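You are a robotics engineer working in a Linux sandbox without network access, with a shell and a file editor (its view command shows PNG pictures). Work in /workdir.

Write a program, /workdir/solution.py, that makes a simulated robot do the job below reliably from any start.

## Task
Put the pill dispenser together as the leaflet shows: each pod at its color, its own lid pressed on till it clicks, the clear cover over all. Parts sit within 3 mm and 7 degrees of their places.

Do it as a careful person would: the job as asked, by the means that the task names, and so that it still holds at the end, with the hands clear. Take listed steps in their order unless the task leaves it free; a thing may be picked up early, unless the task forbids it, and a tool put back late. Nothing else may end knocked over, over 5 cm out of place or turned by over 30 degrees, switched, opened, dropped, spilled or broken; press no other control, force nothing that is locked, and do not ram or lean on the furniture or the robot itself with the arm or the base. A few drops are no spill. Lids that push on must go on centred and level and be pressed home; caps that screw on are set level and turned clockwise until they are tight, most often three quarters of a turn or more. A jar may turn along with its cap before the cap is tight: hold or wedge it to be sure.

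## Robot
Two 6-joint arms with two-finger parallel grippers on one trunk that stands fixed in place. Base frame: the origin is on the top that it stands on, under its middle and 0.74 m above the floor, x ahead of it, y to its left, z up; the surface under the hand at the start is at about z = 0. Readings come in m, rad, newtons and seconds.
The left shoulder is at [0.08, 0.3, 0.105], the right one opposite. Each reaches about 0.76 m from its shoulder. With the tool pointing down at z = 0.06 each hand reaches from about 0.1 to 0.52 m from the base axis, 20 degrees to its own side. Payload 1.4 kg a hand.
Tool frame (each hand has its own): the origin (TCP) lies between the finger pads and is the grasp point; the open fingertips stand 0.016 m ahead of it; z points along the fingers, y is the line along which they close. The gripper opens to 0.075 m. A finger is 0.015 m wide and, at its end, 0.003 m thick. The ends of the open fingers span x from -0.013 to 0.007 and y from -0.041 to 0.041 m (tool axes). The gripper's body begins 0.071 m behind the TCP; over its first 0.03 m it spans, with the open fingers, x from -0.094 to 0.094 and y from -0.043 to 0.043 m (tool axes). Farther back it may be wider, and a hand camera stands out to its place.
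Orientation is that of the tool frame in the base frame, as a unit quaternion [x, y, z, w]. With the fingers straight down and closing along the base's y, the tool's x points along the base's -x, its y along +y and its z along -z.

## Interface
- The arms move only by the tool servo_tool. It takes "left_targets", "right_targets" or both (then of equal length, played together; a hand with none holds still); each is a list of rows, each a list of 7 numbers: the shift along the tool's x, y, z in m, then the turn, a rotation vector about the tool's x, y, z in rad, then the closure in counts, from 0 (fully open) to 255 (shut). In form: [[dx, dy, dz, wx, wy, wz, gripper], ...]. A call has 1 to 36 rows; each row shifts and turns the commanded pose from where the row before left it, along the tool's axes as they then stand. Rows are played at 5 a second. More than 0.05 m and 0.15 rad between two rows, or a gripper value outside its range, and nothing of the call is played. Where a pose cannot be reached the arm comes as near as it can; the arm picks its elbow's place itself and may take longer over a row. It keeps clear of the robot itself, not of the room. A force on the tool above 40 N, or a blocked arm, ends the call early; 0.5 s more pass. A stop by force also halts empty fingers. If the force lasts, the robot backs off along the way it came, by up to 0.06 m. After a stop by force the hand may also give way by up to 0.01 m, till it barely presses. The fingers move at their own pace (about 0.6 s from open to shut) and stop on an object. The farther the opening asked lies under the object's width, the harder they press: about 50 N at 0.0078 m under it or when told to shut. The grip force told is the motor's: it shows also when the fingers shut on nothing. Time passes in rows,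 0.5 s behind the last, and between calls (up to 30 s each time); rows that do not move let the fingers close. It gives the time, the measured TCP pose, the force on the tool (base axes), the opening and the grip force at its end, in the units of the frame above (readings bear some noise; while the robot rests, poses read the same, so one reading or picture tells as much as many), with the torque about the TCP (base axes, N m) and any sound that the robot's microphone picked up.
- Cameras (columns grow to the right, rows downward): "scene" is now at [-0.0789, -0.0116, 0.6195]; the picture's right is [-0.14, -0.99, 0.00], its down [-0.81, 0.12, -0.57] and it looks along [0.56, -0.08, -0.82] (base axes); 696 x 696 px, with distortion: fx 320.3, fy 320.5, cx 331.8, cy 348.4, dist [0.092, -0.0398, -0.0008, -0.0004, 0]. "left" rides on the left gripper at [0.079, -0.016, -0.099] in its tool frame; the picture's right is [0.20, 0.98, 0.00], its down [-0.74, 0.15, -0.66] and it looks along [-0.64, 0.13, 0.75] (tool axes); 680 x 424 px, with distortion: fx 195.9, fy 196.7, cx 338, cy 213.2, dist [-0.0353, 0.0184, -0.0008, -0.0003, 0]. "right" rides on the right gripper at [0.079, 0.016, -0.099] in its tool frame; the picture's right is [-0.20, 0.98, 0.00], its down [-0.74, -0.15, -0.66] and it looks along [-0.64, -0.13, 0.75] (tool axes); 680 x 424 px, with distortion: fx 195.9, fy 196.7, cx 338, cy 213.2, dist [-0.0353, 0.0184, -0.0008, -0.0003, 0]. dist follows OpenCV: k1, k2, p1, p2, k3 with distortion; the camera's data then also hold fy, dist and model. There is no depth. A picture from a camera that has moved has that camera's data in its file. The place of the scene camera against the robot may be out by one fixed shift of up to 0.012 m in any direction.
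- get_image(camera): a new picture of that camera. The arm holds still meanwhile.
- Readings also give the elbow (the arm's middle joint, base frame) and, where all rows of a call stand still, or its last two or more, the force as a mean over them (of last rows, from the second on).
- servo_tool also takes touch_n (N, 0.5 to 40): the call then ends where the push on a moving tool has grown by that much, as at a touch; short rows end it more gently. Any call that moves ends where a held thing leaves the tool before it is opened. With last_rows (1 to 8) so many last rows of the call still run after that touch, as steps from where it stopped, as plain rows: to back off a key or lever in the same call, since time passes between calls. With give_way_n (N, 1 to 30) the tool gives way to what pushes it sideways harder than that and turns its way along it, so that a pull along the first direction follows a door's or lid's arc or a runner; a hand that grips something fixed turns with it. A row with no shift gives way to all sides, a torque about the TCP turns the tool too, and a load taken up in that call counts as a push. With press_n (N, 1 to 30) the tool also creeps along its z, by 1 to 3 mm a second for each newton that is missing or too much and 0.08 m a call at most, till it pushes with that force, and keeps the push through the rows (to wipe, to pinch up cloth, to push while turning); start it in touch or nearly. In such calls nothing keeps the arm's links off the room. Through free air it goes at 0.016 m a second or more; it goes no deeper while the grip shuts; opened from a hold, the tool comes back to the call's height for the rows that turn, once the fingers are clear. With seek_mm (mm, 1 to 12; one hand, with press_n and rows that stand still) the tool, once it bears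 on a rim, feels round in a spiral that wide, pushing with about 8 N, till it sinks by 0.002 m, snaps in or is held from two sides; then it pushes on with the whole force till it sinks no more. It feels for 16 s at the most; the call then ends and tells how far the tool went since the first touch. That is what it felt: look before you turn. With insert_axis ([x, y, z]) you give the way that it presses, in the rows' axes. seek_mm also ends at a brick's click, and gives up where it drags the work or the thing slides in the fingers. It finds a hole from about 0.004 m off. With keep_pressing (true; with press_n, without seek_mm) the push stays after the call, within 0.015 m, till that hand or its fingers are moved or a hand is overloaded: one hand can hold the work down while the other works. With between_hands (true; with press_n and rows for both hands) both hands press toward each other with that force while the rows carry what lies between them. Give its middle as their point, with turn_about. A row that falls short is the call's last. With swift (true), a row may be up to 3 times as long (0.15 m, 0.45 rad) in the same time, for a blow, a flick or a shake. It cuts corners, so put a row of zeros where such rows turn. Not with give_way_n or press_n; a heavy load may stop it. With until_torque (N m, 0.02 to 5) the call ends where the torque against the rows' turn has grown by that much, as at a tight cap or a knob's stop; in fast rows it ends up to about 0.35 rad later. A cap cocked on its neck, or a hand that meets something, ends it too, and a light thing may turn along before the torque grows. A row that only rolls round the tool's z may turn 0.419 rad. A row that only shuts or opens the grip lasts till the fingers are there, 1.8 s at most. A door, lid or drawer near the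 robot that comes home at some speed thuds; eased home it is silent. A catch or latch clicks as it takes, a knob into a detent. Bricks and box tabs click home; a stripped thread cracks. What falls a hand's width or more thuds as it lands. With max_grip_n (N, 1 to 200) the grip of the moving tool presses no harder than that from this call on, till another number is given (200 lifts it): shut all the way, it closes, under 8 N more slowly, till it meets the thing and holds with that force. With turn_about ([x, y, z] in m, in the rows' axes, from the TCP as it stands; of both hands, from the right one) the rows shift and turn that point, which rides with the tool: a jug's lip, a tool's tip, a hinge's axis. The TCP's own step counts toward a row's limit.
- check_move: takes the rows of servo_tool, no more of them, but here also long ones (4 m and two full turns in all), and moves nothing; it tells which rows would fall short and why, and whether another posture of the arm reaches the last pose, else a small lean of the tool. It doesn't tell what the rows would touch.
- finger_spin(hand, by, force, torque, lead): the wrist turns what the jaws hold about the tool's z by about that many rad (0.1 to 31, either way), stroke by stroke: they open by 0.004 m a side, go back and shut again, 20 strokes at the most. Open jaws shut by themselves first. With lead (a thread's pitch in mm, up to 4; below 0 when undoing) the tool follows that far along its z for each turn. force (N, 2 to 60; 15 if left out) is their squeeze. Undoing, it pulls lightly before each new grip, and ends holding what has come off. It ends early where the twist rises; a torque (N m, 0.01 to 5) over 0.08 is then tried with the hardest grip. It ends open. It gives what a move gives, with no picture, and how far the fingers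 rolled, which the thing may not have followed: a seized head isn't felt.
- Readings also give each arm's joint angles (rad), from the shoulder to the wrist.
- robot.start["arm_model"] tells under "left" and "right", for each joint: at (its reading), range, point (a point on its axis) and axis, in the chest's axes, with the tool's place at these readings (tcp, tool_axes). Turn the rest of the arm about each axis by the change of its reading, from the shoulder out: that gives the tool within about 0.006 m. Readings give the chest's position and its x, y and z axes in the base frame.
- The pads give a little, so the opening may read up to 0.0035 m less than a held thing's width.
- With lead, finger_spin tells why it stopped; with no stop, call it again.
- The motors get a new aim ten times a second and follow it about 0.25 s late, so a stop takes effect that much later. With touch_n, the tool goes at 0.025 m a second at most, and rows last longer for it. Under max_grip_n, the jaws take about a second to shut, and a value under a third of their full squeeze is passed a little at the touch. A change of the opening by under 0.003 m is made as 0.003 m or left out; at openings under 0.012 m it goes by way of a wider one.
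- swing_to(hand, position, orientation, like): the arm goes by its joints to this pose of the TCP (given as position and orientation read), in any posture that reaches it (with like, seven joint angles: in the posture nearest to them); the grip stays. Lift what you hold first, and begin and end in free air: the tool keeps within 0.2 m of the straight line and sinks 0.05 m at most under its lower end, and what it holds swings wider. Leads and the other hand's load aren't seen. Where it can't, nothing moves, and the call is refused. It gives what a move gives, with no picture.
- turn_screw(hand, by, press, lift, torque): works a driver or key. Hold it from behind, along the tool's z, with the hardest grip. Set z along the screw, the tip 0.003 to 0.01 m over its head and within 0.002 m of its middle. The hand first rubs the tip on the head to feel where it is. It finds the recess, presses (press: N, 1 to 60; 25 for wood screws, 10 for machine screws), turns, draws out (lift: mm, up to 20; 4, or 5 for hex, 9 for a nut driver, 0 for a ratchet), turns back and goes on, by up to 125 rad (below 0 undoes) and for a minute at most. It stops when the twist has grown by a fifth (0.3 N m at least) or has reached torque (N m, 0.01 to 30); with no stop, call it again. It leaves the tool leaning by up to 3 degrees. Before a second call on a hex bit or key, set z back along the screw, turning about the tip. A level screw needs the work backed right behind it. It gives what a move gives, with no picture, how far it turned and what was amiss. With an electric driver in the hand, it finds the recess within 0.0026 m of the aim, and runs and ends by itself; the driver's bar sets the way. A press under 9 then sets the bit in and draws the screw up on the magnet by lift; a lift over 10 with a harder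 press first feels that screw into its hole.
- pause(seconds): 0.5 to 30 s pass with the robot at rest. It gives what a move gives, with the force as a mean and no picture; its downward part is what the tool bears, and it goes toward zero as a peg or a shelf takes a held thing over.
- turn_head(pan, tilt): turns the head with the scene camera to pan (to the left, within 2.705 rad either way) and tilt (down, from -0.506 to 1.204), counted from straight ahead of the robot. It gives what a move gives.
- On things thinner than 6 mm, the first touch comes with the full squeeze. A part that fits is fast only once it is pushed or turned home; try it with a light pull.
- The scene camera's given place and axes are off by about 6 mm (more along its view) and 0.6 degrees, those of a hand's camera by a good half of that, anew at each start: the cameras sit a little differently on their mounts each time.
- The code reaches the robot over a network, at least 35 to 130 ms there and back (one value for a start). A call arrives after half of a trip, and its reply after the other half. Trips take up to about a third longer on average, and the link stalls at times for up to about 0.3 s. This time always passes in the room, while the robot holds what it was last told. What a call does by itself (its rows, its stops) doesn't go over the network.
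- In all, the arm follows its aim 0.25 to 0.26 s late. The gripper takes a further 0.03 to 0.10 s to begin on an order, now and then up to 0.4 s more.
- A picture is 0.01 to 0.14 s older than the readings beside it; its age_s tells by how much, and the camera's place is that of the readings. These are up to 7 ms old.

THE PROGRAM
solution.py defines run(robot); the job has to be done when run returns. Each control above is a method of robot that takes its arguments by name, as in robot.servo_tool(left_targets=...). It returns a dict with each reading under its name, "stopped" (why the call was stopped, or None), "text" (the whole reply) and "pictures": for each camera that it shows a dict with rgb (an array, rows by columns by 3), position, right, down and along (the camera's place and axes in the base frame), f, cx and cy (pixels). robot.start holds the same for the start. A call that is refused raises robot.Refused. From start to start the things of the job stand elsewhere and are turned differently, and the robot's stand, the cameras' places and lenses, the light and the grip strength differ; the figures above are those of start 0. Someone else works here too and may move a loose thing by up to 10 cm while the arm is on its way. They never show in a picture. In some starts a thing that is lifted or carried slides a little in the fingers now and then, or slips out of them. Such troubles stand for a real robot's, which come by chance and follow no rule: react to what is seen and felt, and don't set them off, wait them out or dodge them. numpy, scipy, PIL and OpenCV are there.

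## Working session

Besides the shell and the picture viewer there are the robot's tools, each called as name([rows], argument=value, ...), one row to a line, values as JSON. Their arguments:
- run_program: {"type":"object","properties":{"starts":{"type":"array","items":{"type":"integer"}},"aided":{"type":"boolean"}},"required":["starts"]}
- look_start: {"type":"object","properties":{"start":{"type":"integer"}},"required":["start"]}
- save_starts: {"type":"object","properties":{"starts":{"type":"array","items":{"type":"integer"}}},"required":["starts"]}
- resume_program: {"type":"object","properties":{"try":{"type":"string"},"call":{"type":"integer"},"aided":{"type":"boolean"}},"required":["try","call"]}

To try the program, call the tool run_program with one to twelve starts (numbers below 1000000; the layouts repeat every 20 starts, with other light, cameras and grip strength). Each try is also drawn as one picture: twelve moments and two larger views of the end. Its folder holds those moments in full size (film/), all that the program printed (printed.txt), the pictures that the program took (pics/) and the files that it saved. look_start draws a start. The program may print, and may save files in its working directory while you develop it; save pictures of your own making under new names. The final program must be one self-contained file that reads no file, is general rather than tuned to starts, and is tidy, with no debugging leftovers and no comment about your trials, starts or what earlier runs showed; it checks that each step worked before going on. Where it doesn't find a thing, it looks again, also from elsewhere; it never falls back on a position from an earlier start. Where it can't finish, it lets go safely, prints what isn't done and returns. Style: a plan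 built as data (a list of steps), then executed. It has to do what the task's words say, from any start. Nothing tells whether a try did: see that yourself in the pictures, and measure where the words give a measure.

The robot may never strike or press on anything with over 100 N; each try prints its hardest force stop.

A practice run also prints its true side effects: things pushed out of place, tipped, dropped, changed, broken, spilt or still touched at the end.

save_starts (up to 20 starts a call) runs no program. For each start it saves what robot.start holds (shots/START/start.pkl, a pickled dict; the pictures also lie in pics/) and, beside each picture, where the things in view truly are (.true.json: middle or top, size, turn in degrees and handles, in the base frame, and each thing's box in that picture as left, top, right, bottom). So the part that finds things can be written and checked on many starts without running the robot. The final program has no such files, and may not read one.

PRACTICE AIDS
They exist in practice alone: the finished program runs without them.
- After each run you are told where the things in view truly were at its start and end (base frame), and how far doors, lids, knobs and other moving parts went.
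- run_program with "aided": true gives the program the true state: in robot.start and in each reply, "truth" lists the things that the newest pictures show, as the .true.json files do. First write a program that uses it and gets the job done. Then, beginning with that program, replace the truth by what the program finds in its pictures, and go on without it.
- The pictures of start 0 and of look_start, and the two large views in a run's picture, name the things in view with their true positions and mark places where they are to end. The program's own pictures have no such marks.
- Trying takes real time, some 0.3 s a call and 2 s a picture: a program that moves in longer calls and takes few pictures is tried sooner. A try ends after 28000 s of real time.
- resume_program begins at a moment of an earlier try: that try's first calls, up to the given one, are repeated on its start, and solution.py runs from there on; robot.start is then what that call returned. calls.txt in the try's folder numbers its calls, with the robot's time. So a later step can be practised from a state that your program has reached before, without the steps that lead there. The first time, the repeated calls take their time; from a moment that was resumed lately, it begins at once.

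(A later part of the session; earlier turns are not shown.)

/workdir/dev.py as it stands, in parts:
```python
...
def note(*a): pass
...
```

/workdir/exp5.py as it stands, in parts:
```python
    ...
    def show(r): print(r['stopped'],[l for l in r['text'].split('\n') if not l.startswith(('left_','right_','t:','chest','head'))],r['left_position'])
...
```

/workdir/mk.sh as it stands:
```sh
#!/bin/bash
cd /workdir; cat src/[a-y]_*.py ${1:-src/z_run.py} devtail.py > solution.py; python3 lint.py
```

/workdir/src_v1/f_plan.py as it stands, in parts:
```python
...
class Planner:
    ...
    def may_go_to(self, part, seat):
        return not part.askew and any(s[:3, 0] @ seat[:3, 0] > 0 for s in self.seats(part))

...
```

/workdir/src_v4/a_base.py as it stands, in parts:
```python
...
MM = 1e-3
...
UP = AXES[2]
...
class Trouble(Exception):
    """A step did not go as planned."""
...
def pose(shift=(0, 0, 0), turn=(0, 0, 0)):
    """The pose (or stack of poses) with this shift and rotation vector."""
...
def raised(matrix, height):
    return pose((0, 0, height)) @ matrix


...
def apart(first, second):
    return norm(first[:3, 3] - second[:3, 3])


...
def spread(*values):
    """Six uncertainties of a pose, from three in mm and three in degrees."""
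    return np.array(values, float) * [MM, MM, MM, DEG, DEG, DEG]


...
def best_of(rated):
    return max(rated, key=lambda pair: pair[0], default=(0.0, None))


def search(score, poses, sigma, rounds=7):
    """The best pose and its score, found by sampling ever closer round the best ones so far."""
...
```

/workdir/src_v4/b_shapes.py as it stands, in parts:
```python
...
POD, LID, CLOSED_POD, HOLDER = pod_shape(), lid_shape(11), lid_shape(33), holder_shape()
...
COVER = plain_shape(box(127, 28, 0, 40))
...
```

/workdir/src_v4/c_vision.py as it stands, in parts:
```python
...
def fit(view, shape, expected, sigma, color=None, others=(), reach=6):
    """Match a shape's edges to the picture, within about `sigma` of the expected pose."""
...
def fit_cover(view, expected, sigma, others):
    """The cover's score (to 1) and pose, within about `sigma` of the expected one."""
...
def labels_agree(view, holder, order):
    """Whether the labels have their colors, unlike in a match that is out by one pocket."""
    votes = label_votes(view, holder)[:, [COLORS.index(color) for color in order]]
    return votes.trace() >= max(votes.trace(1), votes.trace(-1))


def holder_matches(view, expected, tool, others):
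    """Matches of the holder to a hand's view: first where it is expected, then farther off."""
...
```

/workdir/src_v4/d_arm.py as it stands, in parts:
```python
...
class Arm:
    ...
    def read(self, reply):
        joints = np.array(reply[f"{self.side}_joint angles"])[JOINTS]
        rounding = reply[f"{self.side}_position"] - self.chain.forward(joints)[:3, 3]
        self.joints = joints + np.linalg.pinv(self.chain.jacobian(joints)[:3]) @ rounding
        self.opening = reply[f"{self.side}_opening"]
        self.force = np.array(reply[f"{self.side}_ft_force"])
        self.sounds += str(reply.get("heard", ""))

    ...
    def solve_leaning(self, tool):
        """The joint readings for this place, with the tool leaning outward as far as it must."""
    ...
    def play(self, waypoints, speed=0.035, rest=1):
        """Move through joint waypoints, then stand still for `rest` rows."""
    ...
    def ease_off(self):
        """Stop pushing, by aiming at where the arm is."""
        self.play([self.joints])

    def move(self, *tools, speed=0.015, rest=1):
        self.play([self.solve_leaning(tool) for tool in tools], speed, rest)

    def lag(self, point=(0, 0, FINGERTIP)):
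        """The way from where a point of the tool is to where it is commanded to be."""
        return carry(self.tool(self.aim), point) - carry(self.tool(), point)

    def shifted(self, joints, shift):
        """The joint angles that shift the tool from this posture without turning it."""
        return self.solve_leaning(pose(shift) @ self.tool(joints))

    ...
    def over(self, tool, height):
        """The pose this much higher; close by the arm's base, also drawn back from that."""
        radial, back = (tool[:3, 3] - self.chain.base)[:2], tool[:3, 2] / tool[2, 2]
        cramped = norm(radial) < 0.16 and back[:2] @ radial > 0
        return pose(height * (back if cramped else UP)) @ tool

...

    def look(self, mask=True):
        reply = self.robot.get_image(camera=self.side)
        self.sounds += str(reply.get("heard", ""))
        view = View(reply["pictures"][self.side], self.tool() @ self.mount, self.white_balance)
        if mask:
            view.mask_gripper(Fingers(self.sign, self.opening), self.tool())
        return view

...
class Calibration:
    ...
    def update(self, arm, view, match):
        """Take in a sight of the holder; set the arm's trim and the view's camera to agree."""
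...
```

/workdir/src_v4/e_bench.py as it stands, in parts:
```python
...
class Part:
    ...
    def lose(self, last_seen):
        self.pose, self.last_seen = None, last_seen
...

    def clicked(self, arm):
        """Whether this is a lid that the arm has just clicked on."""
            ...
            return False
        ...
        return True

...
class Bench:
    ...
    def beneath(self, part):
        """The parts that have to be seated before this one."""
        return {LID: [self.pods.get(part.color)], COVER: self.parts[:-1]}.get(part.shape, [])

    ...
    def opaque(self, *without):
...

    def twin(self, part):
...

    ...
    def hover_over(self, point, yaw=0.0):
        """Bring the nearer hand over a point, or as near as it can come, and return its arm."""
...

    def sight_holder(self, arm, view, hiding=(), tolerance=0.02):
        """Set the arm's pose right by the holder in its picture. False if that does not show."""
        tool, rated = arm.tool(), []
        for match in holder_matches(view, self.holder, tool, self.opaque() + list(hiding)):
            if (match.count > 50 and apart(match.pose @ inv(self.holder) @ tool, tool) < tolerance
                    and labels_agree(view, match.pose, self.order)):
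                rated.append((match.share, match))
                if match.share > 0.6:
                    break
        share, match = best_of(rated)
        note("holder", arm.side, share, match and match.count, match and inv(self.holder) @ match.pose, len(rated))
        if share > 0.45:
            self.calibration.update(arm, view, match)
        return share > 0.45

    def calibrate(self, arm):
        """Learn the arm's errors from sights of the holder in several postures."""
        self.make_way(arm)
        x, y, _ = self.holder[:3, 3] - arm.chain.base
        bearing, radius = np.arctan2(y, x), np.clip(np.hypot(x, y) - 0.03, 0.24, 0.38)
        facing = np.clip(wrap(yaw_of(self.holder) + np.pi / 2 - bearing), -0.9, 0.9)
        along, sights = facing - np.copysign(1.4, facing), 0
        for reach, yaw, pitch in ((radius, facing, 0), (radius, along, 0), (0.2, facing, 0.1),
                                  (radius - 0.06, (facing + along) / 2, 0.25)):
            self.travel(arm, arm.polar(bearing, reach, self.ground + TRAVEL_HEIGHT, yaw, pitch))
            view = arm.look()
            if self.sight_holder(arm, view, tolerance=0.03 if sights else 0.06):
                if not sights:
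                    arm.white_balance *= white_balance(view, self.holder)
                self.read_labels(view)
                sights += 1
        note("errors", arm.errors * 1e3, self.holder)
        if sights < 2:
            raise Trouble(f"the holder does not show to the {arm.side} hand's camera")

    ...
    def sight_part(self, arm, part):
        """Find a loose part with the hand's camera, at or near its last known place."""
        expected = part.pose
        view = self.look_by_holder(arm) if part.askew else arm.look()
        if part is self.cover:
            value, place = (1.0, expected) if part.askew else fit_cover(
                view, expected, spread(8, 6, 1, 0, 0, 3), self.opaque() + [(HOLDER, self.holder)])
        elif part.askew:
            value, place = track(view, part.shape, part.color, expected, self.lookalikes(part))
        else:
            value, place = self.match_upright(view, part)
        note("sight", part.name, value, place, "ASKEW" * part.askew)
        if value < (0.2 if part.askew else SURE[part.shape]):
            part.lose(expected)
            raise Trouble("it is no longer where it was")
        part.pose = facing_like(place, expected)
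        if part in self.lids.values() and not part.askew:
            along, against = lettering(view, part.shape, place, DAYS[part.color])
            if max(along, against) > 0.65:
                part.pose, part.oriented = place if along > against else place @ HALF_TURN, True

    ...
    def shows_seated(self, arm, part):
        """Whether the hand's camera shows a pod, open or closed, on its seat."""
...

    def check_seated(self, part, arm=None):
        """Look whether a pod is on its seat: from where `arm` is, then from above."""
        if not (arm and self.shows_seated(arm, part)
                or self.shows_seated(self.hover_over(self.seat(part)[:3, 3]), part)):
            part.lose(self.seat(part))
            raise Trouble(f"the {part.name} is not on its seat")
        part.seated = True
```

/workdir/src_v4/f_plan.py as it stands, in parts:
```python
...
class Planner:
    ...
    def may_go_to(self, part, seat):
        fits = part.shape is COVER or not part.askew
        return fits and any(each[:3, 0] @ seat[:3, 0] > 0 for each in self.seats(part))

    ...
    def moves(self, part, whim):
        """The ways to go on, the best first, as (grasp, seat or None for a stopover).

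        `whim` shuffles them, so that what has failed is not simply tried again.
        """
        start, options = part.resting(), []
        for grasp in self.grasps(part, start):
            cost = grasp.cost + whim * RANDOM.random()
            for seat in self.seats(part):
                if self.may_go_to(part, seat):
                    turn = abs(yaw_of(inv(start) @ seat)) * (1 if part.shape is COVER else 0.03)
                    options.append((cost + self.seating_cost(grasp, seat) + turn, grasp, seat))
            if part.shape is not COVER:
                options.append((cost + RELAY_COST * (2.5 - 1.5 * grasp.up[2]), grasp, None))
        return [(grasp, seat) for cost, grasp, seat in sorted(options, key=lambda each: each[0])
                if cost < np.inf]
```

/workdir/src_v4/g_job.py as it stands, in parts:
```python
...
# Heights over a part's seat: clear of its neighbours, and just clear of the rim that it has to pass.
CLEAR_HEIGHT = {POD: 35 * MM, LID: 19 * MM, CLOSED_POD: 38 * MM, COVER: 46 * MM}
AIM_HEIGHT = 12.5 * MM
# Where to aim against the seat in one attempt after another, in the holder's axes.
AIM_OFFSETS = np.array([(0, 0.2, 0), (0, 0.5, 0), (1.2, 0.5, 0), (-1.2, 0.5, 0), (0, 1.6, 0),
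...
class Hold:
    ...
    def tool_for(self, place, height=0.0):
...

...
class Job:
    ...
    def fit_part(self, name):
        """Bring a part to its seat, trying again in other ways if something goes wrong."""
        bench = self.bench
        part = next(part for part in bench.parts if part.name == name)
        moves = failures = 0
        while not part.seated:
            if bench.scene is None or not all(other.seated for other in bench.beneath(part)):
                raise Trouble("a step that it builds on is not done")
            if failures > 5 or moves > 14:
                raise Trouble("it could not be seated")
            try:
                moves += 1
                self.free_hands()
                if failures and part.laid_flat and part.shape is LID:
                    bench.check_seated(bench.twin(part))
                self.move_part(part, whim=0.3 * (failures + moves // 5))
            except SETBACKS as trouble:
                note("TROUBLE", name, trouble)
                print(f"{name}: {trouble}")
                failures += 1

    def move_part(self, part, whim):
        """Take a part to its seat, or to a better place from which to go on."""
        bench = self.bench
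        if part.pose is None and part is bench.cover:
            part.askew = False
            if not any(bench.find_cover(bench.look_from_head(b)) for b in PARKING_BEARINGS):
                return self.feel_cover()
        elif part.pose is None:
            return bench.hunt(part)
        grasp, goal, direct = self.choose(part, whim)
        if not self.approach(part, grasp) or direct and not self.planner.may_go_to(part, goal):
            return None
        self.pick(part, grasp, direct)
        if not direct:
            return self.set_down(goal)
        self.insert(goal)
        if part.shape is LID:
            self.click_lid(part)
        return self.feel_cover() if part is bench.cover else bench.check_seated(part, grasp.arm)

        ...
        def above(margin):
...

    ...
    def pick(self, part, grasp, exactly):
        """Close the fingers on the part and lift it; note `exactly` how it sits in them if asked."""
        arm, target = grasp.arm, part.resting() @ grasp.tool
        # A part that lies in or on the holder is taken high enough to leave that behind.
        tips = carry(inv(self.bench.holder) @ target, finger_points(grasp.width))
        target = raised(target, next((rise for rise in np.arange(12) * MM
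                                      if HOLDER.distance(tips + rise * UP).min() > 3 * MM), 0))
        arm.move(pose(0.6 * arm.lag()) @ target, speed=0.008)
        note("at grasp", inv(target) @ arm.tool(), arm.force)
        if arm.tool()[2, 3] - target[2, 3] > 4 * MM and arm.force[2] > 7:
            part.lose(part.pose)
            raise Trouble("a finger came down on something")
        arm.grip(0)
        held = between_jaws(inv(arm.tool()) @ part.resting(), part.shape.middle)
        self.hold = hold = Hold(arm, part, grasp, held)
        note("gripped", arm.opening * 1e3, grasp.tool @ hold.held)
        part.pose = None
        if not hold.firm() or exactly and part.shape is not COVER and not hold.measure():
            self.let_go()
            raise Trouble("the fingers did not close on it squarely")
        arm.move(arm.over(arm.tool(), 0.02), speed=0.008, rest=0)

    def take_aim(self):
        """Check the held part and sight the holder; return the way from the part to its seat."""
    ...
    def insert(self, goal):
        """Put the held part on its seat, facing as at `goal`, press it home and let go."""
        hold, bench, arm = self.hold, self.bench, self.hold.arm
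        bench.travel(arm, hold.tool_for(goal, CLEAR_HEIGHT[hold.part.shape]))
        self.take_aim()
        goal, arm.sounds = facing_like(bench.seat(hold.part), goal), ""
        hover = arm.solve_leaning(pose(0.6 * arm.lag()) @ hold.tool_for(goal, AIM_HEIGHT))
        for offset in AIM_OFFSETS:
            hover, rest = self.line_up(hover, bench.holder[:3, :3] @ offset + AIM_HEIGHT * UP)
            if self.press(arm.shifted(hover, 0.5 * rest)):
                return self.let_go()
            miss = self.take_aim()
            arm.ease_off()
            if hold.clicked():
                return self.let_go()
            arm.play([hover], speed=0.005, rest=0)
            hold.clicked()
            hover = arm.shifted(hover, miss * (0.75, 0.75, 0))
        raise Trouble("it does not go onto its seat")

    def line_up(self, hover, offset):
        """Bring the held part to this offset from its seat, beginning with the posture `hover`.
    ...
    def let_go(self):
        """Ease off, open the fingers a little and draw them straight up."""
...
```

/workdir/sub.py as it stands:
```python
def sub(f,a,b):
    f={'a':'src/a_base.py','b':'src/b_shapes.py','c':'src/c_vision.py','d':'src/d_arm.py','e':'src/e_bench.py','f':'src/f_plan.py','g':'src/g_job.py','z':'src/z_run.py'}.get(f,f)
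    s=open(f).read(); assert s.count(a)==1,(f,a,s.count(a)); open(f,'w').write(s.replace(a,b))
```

```bash
cd /workdir && cat src/a_base.py; grep -n "COVER" src/b_shapes.py; sed -n '/^HOLDER/,/^LEAF/p' src/b_shapes.py
```

```text
"""Assemble the pill dispenser: pods into the holder, lids onto the pods, the cover over all.

The arms' readings are too coarse for these fits, so every grasp and every fit is aimed with the
hand camera, by matching models of the parts to the edges in its picture. Poses are 4 x 4 matrices
in the base frame. A thing's own frame lies in the middle of its underside, with x along the row
of pockets (when assembled) and z up.
"""
from contextlib import suppress
from dataclasses import dataclass
from itertools import product

import cv2
import numpy as np
from numpy.linalg import inv, norm
from scipy.optimize import linear_sum_assignment
from scipy.spatial.transform import Rotation

MM = 1e-3
DEG = np.pi / 180
AXES = np.concatenate([np.eye(3), -np.eye(3)])
UP = AXES[2]
HALF_TURN = np.diag([-1.0, -1.0, 1.0, 1.0])
RANDOM = np.random.default_rng(0)


class Trouble(Exception):
    """A step did not go as planned."""


SETBACKS = (Trouble, ValueError, cv2.error)  # the last two: a picture that nothing can be made of


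# ---------------------------------------------------------------- poses

def pose(shift=(0, 0, 0), turn=(0, 0, 0)):
    """The pose (or stack of poses) with this shift and rotation vector."""
    shift, turn = np.broadcast_arrays(np.array(shift, float), np.array(turn, float))
    result = np.tile(np.eye(4), shift.shape[:-1] + (1, 1))
    result[..., :3, :3] = Rotation.from_rotvec(turn.copy()).as_matrix()
    result[..., :3, 3] = shift
    return result


def twist(vector):
    """The pose (or stack of poses) for six numbers: shift, then rotation vector."""
    return pose(vector[..., :3], vector[..., 3:6])


def untwist(matrix):
    return np.r_[matrix[:3, 3], Rotation.from_matrix(matrix[:3, :3]).as_rotvec()]


def carry(matrix, points):
    """Points carried by a pose, or by each of a stack of poses."""
    shift = matrix[:3, 3] if matrix.ndim == 2 else matrix[:, None, :3, 3]
    return np.asarray(points) @ np.swapaxes(matrix[..., :3, :3], -1, -2) + shift


def yaw_of(matrix):
    return np.arctan2(matrix[1, 0], matrix[0, 0])


def upright(place, yaw):
    return pose(place, (0, 0, yaw))


def level(matrix):
    return upright(matrix[:3, 3], yaw_of(matrix))


def facing_like(matrix, other):
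    """This pose, or the same turned end for end, whichever faces more like the other."""
    return matrix if np.trace((inv(other) @ matrix)[:2, :2]) > 0 else matrix @ HALF_TURN


def raised(matrix, height):
    return pose((0, 0, height)) @ matrix


def up_axis(matrix):
    """That one of a thing's own axes which points most nearly up."""
    return AXES[(AXES @ matrix[2, :3]).argmax()]


def tilt_of(matrix, axis=UP):
    return np.arccos(np.clip(matrix[2, :3] @ axis, -1, 1))


def aligning(first, second):
    """The least turn that takes one unit vector to another."""
    axis = np.cross(first, second)
    return pose(turn=unit(axis) * np.arctan2(norm(axis), first @ second))


def apart(first, second):
    return norm(first[:3, 3] - second[:3, 3])


def wrap(angle, period=2 * np.pi):
    return (angle + period / 2) % period - period / 2


def unit(vectors):
    return vectors / (norm(vectors, axis=-1, keepdims=True) + 1e-12)


def spread(*values):
    """Six uncertainties of a pose, from three in mm and three in degrees."""
    return np.array(values, float) * [MM, MM, MM, DEG, DEG, DEG]


def scatter(poses, sigma):
    """Each of the poses, disturbed at random in its own frame."""
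    return poses @ twist(RANDOM.normal(size=(len(poses), 6)) * sigma)


def best_of(rated):
    return max(rated, key=lambda pair: pair[0], default=(0.0, None))


def search(score, poses, sigma, rounds=7):
    """The best pose and its score, found by sampling ever closer round the best ones so far."""
    for step in range(rounds):
        scores = np.concatenate([score(poses[i:i + 2000]) for i in range(0, len(poses), 2000)])
        best = poses[np.argsort(-scores)[:12]]
        poses = np.concatenate([best, scatter(np.repeat(best, 60, 0), sigma * 0.65 ** step)])
    return best[0], scores.max()

126:COVER = plain_shape(box(127, 28, 0, 40))
```

```bash
cd /workdir && python3 - <<'E'
import re,glob,numpy as np
R={'pod':[],'lid':[],'cover':[]}
for run in sorted(glob.glob('runs/0[12][05789]*')):
    try: t=open(run+'/notes.txt').read().split('\n')
    except: continue
    last=None;name=None
    for l in t:
        w=l.split()
        if len(w)<3: continue
        if w[1]=='plan': name='cover' if w[2]=='cover' else w[3]
        if w[1]=='miss': last=np.array(re.search('<(.*?)>',l)[1].split(),float)
        if w[1]=='press' and last is not None: R[name].append(last); last=None
for k,v in R.items():
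    v=np.array(v); print(k,len(v),v.mean(0).round(2),v.std(0).round(2))
print(np.array(R['cover'])[:,3:].T)
E
python3 q4.py '020*'; grep -A22 "plan cover" runs/020*start12/notes.txt | cut -c1-150
```

```text
pod 316 [-0.12  0.28 12.38 -0.08  0.38 -0.15] [0.62 0.53 1.34 0.56 1.78 0.4 ]
lid 319 [ 0.09  0.21 12.58  0.13  0.11  0.03] [0.62 0.59 1.19 0.67 0.72 0.32]
cover 32 [ 0.03  0.16 13.01  0.07 -0.12  0.  ] [0.58 0.61 1.59 2.54 1.1  0.25]
[[ 0.  -2.  -0.1  1.2 -7.  -1.5  1.5 -0.   2.4  2.1  2.4  2.6  3.  -3.1
  -0.8 -0.1 -0.7  0.2  1.9  0.5  1.   1.4  1.2 -0.3 -0.2  0.7  1.3 -9.1
   1.2 -1.1  2.8  1. ]
 [-0.2 -1.2 -0.5  1.   2.3  1.3 -0.1 -0.3  0.5 -3.3 -2.4 -2.3 -2.   0.7
   0.4  1.1  0.1  0.6 -0.3  0.1  0.1 -0.1  0.3 -0.1 -0.  -0.3 -0.1  0.6
   0.3  0.1  0.2 -0.2]
 [ 0.5 -0.1  0.2 -0.2  0.1  0.  -0.3  0.4  0.3  0.3  0.3  0.2  0.1 -0.4
  -0.4  0.1 -0.1 -0.2  0.3  0.   0.3 -0.3  0.  -0.4  0.  -0.1 -0.2 -0.3
  -0.2  0.1  0.2 -0.1]]
020 12  true [ 2 -3 39] 0.4 err [-1.5 -2.1  4. ] 0.7 blind [-1.7 -0.5  3.9] s0.96 | last [-1.4 -1.2  4.3]
020 28  true [-2 -4 46] -0.3 err [ 0.2 -1.3 -1.8] -0.4 blind [ 0.4  0.2 -2. ] s0.69 | last [ 0.3 -1.3 -1.3]
020 40  true [ 0 -2 41] -0.0 err [-1.7 -1.4  2.1] 0.6 blind [-2.3 -0.3  2.9] s0.69 | last [-2.6 -1.6  1.3]
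020 41  true [ 1 -3 42] 1.0 err [-0.5 -0.5  2.5] -0.5 blind [0.5 1.6 3. ] s0.87 | last [-2.   0.2  1.8]
020 42  true [-1 -4 42] 0.5 err [-1.8 -0.4  2.2] 0.5 blind [-0.8  0.7  2.4] s0.92 | last [-2.2 -0.8  2.8]
020 43  true [ 0 -7 41] -0.3 err [ 1.   2.3 -2.3] -0.4 blind [1.3 2.7 4.2] s0.53 | last [-0.2  4.3 -7.4]
020 45  true [-1 -1 41] 0.0 err [-1.  -2.   1.1] -0.7 blind [-1.   0.2  1.2] s0.91 | last [-0.3 -1.9  1.3]
020 48  true [ 1 -3 45] -1.5 err [-2.  -0.   0.7] 0.9 blind [-2.1  2.   0.8] s0.78 | last [-1.3  0.1 -0.2]
#429 plan cover right 0 0.056 0.075 0 direct
#431 sight cover 0.749 <443.3 -43.1 -0.4 0.0 0.0 -81.6> 
#433 sight cover 0.749 <444.2 -44.5 -0.4 0.0 0.0 -81.6> 
#434 at grasp <0.2 0.1 -0.5 0.1 -0.1 0.2> [-0.1 -0.5 2.5]
#435 gripped 55.9 <-0.1 -0.0 -0.7 -0.0 -0.1 0.0>
#438 holder right 0.965 195 <0.3 0.6 -0.1 -1.0 -0.5 -0.3> 1
#438 miss <0.9 -4.9 43.0 0.6 0.3 1.1> T[304, -67, 71] -82.0 1
#440 holder right 0.641 91 <-0.1 -1.3 -0.4 -1.0 -0.3 0.5> 1
#440 miss <2.5 -0.5 15.2 0.9 0.1 0.1> T[308, -68, 44] -82.0 1
#442 holder right 0.705 93 <-0.4 -0.3 -0.2 -0.3 -0.1 -0.0> 1
#442 miss <0.6 1.1 14.3 1.2 0.3 0.0> T[309, -66, 42] -82.0 1
#443 press 2 [-1.8 1.0 3.4] [0.7 2.0 10.2] 
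#450 holder left 0.913 200 <-3.0 0.9 -1.2 -0.3 0.4 0.2> 1
#452 touch 24 [1.9 -4.9 0.6]
#453 touch 20 [3.8 -4.9 1.6]
#454 touch 16 [3.5 -3.1 0.9]
#455 touch 12 [4.7 -5.4 0.4]
#456 touch 8 [3.4 -3.8 1.5]
#457 touch 4 [1.8 -1.8 0.6]
#458 touch 0 [2.1 -2.7 2.3]
#459 touch -4 [4.5 -4.2 11.5]
#464 holder right 0.809 242 <2.2 0.9 2.1 3.5 -0.5 -0.6> 1
#466 touch 24 [4.2 1.7 0.8]
```

```bash
cd /workdir && python3 - <<'E'
from sub import sub
sub('d','''    def look(self, mask=True):
        reply =''','''    def look(self, mask=True):
        self.trim = np.eye(4)
        reply =''')
sub('e','''    def sight_holder(self, arm, view, hiding=(), tolerance=0.02):
        """Set the arm's pose right by the holder in its picture. False if that does not show."""
        tool, rated = arm.tool(), []
        for match in holder_matches(view, self.holder, tool, self.opaque() + list(hiding)):
            if (match.count > 50 and apart(match.pose @ inv(self.holder) @ tool, tool) < tolerance
                    and labels_agree(view, match.pose, self.order)):
                rated.append((match.share, match))
                if match.share > 0.6:
                    break
        share, match = best_of(rated)
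        note("holder", arm.side, share, match and match.count, match and inv(self.holder) @ match.pose, len(rated))
        if share > 0.45:
            self.calibration.update(arm, view, match)
        return share > 0.45
''','''    def search_holder(self, arm, view, tolerance, hiding=()):
        """The share and the best match of the holder, for a hand that may be `tolerance` astray."""
        tool, rated = arm.tool(), []
        for match in holder_matches(view, self.holder, tool, hiding):
            if (match.count > 70 and apart(match.pose @ inv(self.holder) @ tool, tool) < tolerance
                    and labels_agree(view, match.pose, self.order)):
                rated.append((match.share, match))
                if match.share > 0.65:
                    break
        note("WIDE", arm.side, [(round(s, 2), m.count) for s, m in rated])
        return best_of(rated)

    def sight_holder(self, arm, view, hiding=()):
        """Set the arm's pose right by the holder in its picture. False if that does not show."""
        hiding = self.opaque() + list(hiding)
        match = fit(view, HOLDER, self.holder, spread(2, 2, 1, 0.2, 0.3, 0.7), None, hiding, 8)
        share = match.share * (match.count > 30 and labels_agree(view, match.pose, self.order))
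        # Glare on the cover hides true edges and adds false ones.
        through_cover = all(part.seated for part in self.beneath(self.cover))
        if share < (0.4 if through_cover else 0.6):
            far_share, far_match = self.search_holder(arm, view, 0.02, hiding)
            share, match = best_of([(share, match), (far_share - 0.1, far_match)])
        note("holder", arm.side, share, match.count, inv(self.holder) @ match.pose)
        if share > 0.4:
            self.calibration.update(arm, view, match)
        return share > 0.4
''')
sub('e','''            if self.sight_holder(arm, view, tolerance=0.03 if sights else 0.06):
                if not sights:''','''            share, match = self.search_holder(arm, view, 0.03 if sights else 0.06)
            if share > 0.45:
                note("holder", arm.side, share, match.count, inv(self.holder) @ match.pose)
                self.calibration.update(arm, view, match)
                if not sights:''')
sub('e','''COVER: self.parts[:-1]}''','''COVER: self.lids.values()}''')
sub('e','''        if part is self.cover:
            value, place = (1.0, expected) if part.askew else fit_cover(
                view, expected, spread(8, 6, 1, 0, 0, 3), self.opaque() + [(HOLDER, self.holder)])
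''','''        if part is self.cover:
            value, place = (1.0, expected) if part.askew else fit_cover(
                view, raised(expected, self.ground - expected[2, 3]), spread(8, 6, 1, 0, 0, 3),
                self.opaque() + [(HOLDER, self.holder)])
''')
sub('e','''    def check_seated(self, part, arm=None):
        """Look whether a pod is on its seat: from where `arm` is, then from above."""
        if not (arm and self.shows_seated(arm, part)
                or self.shows_seated(self.hover_over(self.seat(part)[:3, 3]), part)):
            part.lose(self.seat(part))
            raise Trouble(f"the {part.name} is not on its seat")
        part.seated = True''','''    def check_seated(self, parts, arm=None):
        """Look whether pods are on their seats: from where `arm` is, then from above."""
        for part in parts:
            seat = self.seat(part)
            part.seated = bool(arm and self.shows_seated(arm, part)
                               or self.shows_seated(self.hover_over(seat[:3, 3]), part))
            if not part.seated:
                part.lose(seat)
        for part in parts:
            if not part.seated:
                raise Trouble(f"the {part.name} is not on its seat")''')
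sub('f','''        fits = part.shape is COVER or not part.askew
        return fits and any(''','''        return not part.askew and any(''')
sub('f','''            if part.shape is not COVER:
                options''','''            if part.shape is not COVER or part.askew:
                options''')
sub('g','''COVER: 46 * MM}
AIM_HEIGHT = 12.5 * MM
''','''COVER: 66 * MM}
AIM_HEIGHT = 12.5 * MM
OVER_PODS = 50 * MM  # the cover is lined up here first, for the pods tip at a touch
''')
sub('g','''                if failures and part.laid_flat and part.shape is LID:
                    bench.check_seated(bench.twin(part))
''','''                if failures and part.laid_flat:
                    bench.check_seated(bench.beneath(part))
''')
sub('g','bench.check_seated(part, grasp.arm)','bench.check_seated([part], grasp.arm)')
sub('g','''        arm.move(arm.over(arm.tool(), 0.02), speed=0.008, rest=0)
''','''        lift = (0.02, 0.04, 0.06, 0.08) if part.shape is COVER else (0.02,)
        arm.move(*(arm.over(arm.tool(), height) for height in lift), speed=0.008, rest=0)
''')
sub('g','''        hover = arm.solve_leaning(pose(0.6 * arm.lag()) @ hold.tool_for(goal, AIM_HEIGHT))
''','''        height = OVER_PODS if hold.part is bench.cover else AIM_HEIGHT
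        hover = arm.solve_leaning(pose(0.6 * arm.lag()) @ hold.tool_for(goal, height))
        if height > AIM_HEIGHT:
            hover = arm.shifted(self.line_up(hover, height * UP)[0], (AIM_HEIGHT - height) * UP)
''')
sub('g','''            miss = self.take_aim()
            arm.ease_off()
            if hold.clicked():
                return self.let_go()
            arm.play([hover], speed=0.005, rest=0)
            hold.clicked()
            hover = arm.shifted(hover, miss * (0.75, 0.75, 0))
''','''            arm.ease_off()
            if hold.clicked():
                return self.let_go()
            miss = (bench.seat(hold.part) - hold.pose())[:3, 3]
            arm.play([hover], speed=0.005, rest=0)
            hold.clicked()
            hover = arm.shifted(hover, miss * (0.5, 0.5, 0))
''')
E
./mk.sh; cat st.py | head -30; cat dev.py | head -40
```

```text
import re,glob,sys,numpy as np,collections
np.set_printoptions(suppress=True,linewidth=200,precision=2)
def nums(s): return np.array([float(x) for x in s.split()])
def parse(pat):
    out=[]
    for f in sorted(glob.glob(f'/workdir/runs/{pat}/notes.txt')):
        cur=None
        for l in open(f):
            w=l.split()
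            if len(w)<2: continue
            if w[1]=='plan':
                m=re.match(r'#(\d+) plan (.*) (left|right) (\S+) ',l)
                cur=dict(run=f.split('/')[-2],n=int(m[1]),name=m[2],side=m[3],pitch=float(m[4]),looks=0,land=0,press=[],tr=[],seat=None); out.append(cur)
            elif cur is None: continue
            elif w[1]=='miss': cur['looks']+=1
            elif w[1]=='press':
                if float(w[2])<3: cur['land']+=1
                cur['press'].append(l)
            elif w[1]=='TROUBLE': cur['tr'].append(l.strip())
            elif w[1]=='seated?': cur['seat']=l.strip()
    return out
if __name__=='__main__':
    D=[d for d in parse(sys.argv[1]) if d['looks']]
    for kind in ('pod','lid','cover'):
        for side in ('left','right'):
            x=[d for d in D if d['name'].endswith(kind) and d['side']==side]
            if x: print(kind,side,len(x),'looks %.1f'%np.mean([d['looks'] for d in x]),'landings',sorted(collections.Counter(d['land'] for d in x).items()))
    for d in parse(sys.argv[1]):
        for t in d['tr']: print(d['run'],t[:130])
import glob,pickle,json,sys,time
for _f in sorted(glob.glob('/workdir/src/[a-y]_*.py')): exec(compile(open(_f).read(),_f,'exec'))
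from mont import mont
np.set_printoptions(suppress=True,linewidth=200,precision=2)
def tpose(t): return upright([*t['centre'][:2],t['centre'][2]-t['size'][2]/2],np.radians(t['yaw']))
def truth(s): return {t['name']:t for c in ('scene','left','right') for t in json.load(open(f'/workdir/shots/{s}/pics/000_{c}.true.json'))['things']}
def start(s): return pickle.load(open(f'/workdir/shots/{s}/start.pkl','rb'))
def mmdeg(T): return (untwist(T)/spread(1,1,1,1,1,1)).round(1)
def draw(v,shape,T,im=None,z=2,col=(255,0,0),others=()):
    if im is None: im=cv2.resize(np.clip(v.rgb,0,255).astype('uint8'),None,fx=z,fy=z,interpolation=cv2.INTER_CUBIC)
    for p in visible_edges(v,shape,T,others)[1]: cv2.circle(im,tuple(((p+.5)*z*16-8).astype(int)),14,col,-1,cv2.LINE_AA,4)
    return im

def note(*a): pass
class Log:
    def __init__(s,name):
        s.start,s.log,s.fits=pickle.load(open(glob.glob(f'/workdir/runs/{name}/log.pkl')[0],'rb'))
    def pic(s,n): return list(s.log[n-1][2]['pictures'].values())[0]
    def at(s,n,shape=None): return [f for f in s.fits if f['n']==n and shape in (None,f['shape'])]
    def view(s,f):
        v=View(s.pic(f['n']),f['cam'],f['wb']); v.clear=np.unpackbits(f['clear'])[:v.clear.size].reshape(v.clear.shape).astype('float32'); return v
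def crop(v,shape,T,half=60,z=3,dots=True,others=()):
    im=draw(v,shape,T,z=z,col=(0,255,0),others=others) if dots else cv2.resize(np.clip(v.rgb,0,255).astype('uint8'),None,fx=z,fy=z,interpolation=cv2.INTER_CUBIC)
    c=v.project(carry(T,shape.middle[None]))[0]*z
    return cv2.getRectSubPix(im,(2*half*z,2*half*z),tuple(map(float,c.round()+.5)))
def aims(L):
    """per servo call: n, side, aim before, aim after, joints before, joints after, force, rows"""
    class R: start=L.start
    A={s:Arm(R,s) for s in('left','right')}; T={s:A[s].chain.forward(A[s].aim) for s in A}; out=[]
    for n,(name,k,o) in enumerate(L.log,1):
        if name not in('servo_tool','swing_to'): continue
        s=k.get('hand') or ('left' if 'left_targets' in k else 'right'); a=A[s]; a0=a.chain.inverse(T[s]); q0=a.joints.copy(); a.read(o)
        if name=='swing_to': T[s]=pose(k['position'],Rotation.from_quat(k['orientation']).as_rotvec())
        else:
            for r in k[s+'_targets']: T[s]=T[s]@twist(np.array(r[:6],float))
        if o['stopped']: T[s]=a.chain.forward(a.joints)
        out.append(dict(n=n,s=s,a0=a0,a1=a.chain.inverse(T[s]),q0=q0,q1=a.joints.copy(),F=a.force,k=k,arm=a,t=o['t'],o=o))
    return out
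def odd_views(pat):
    out=[]
```

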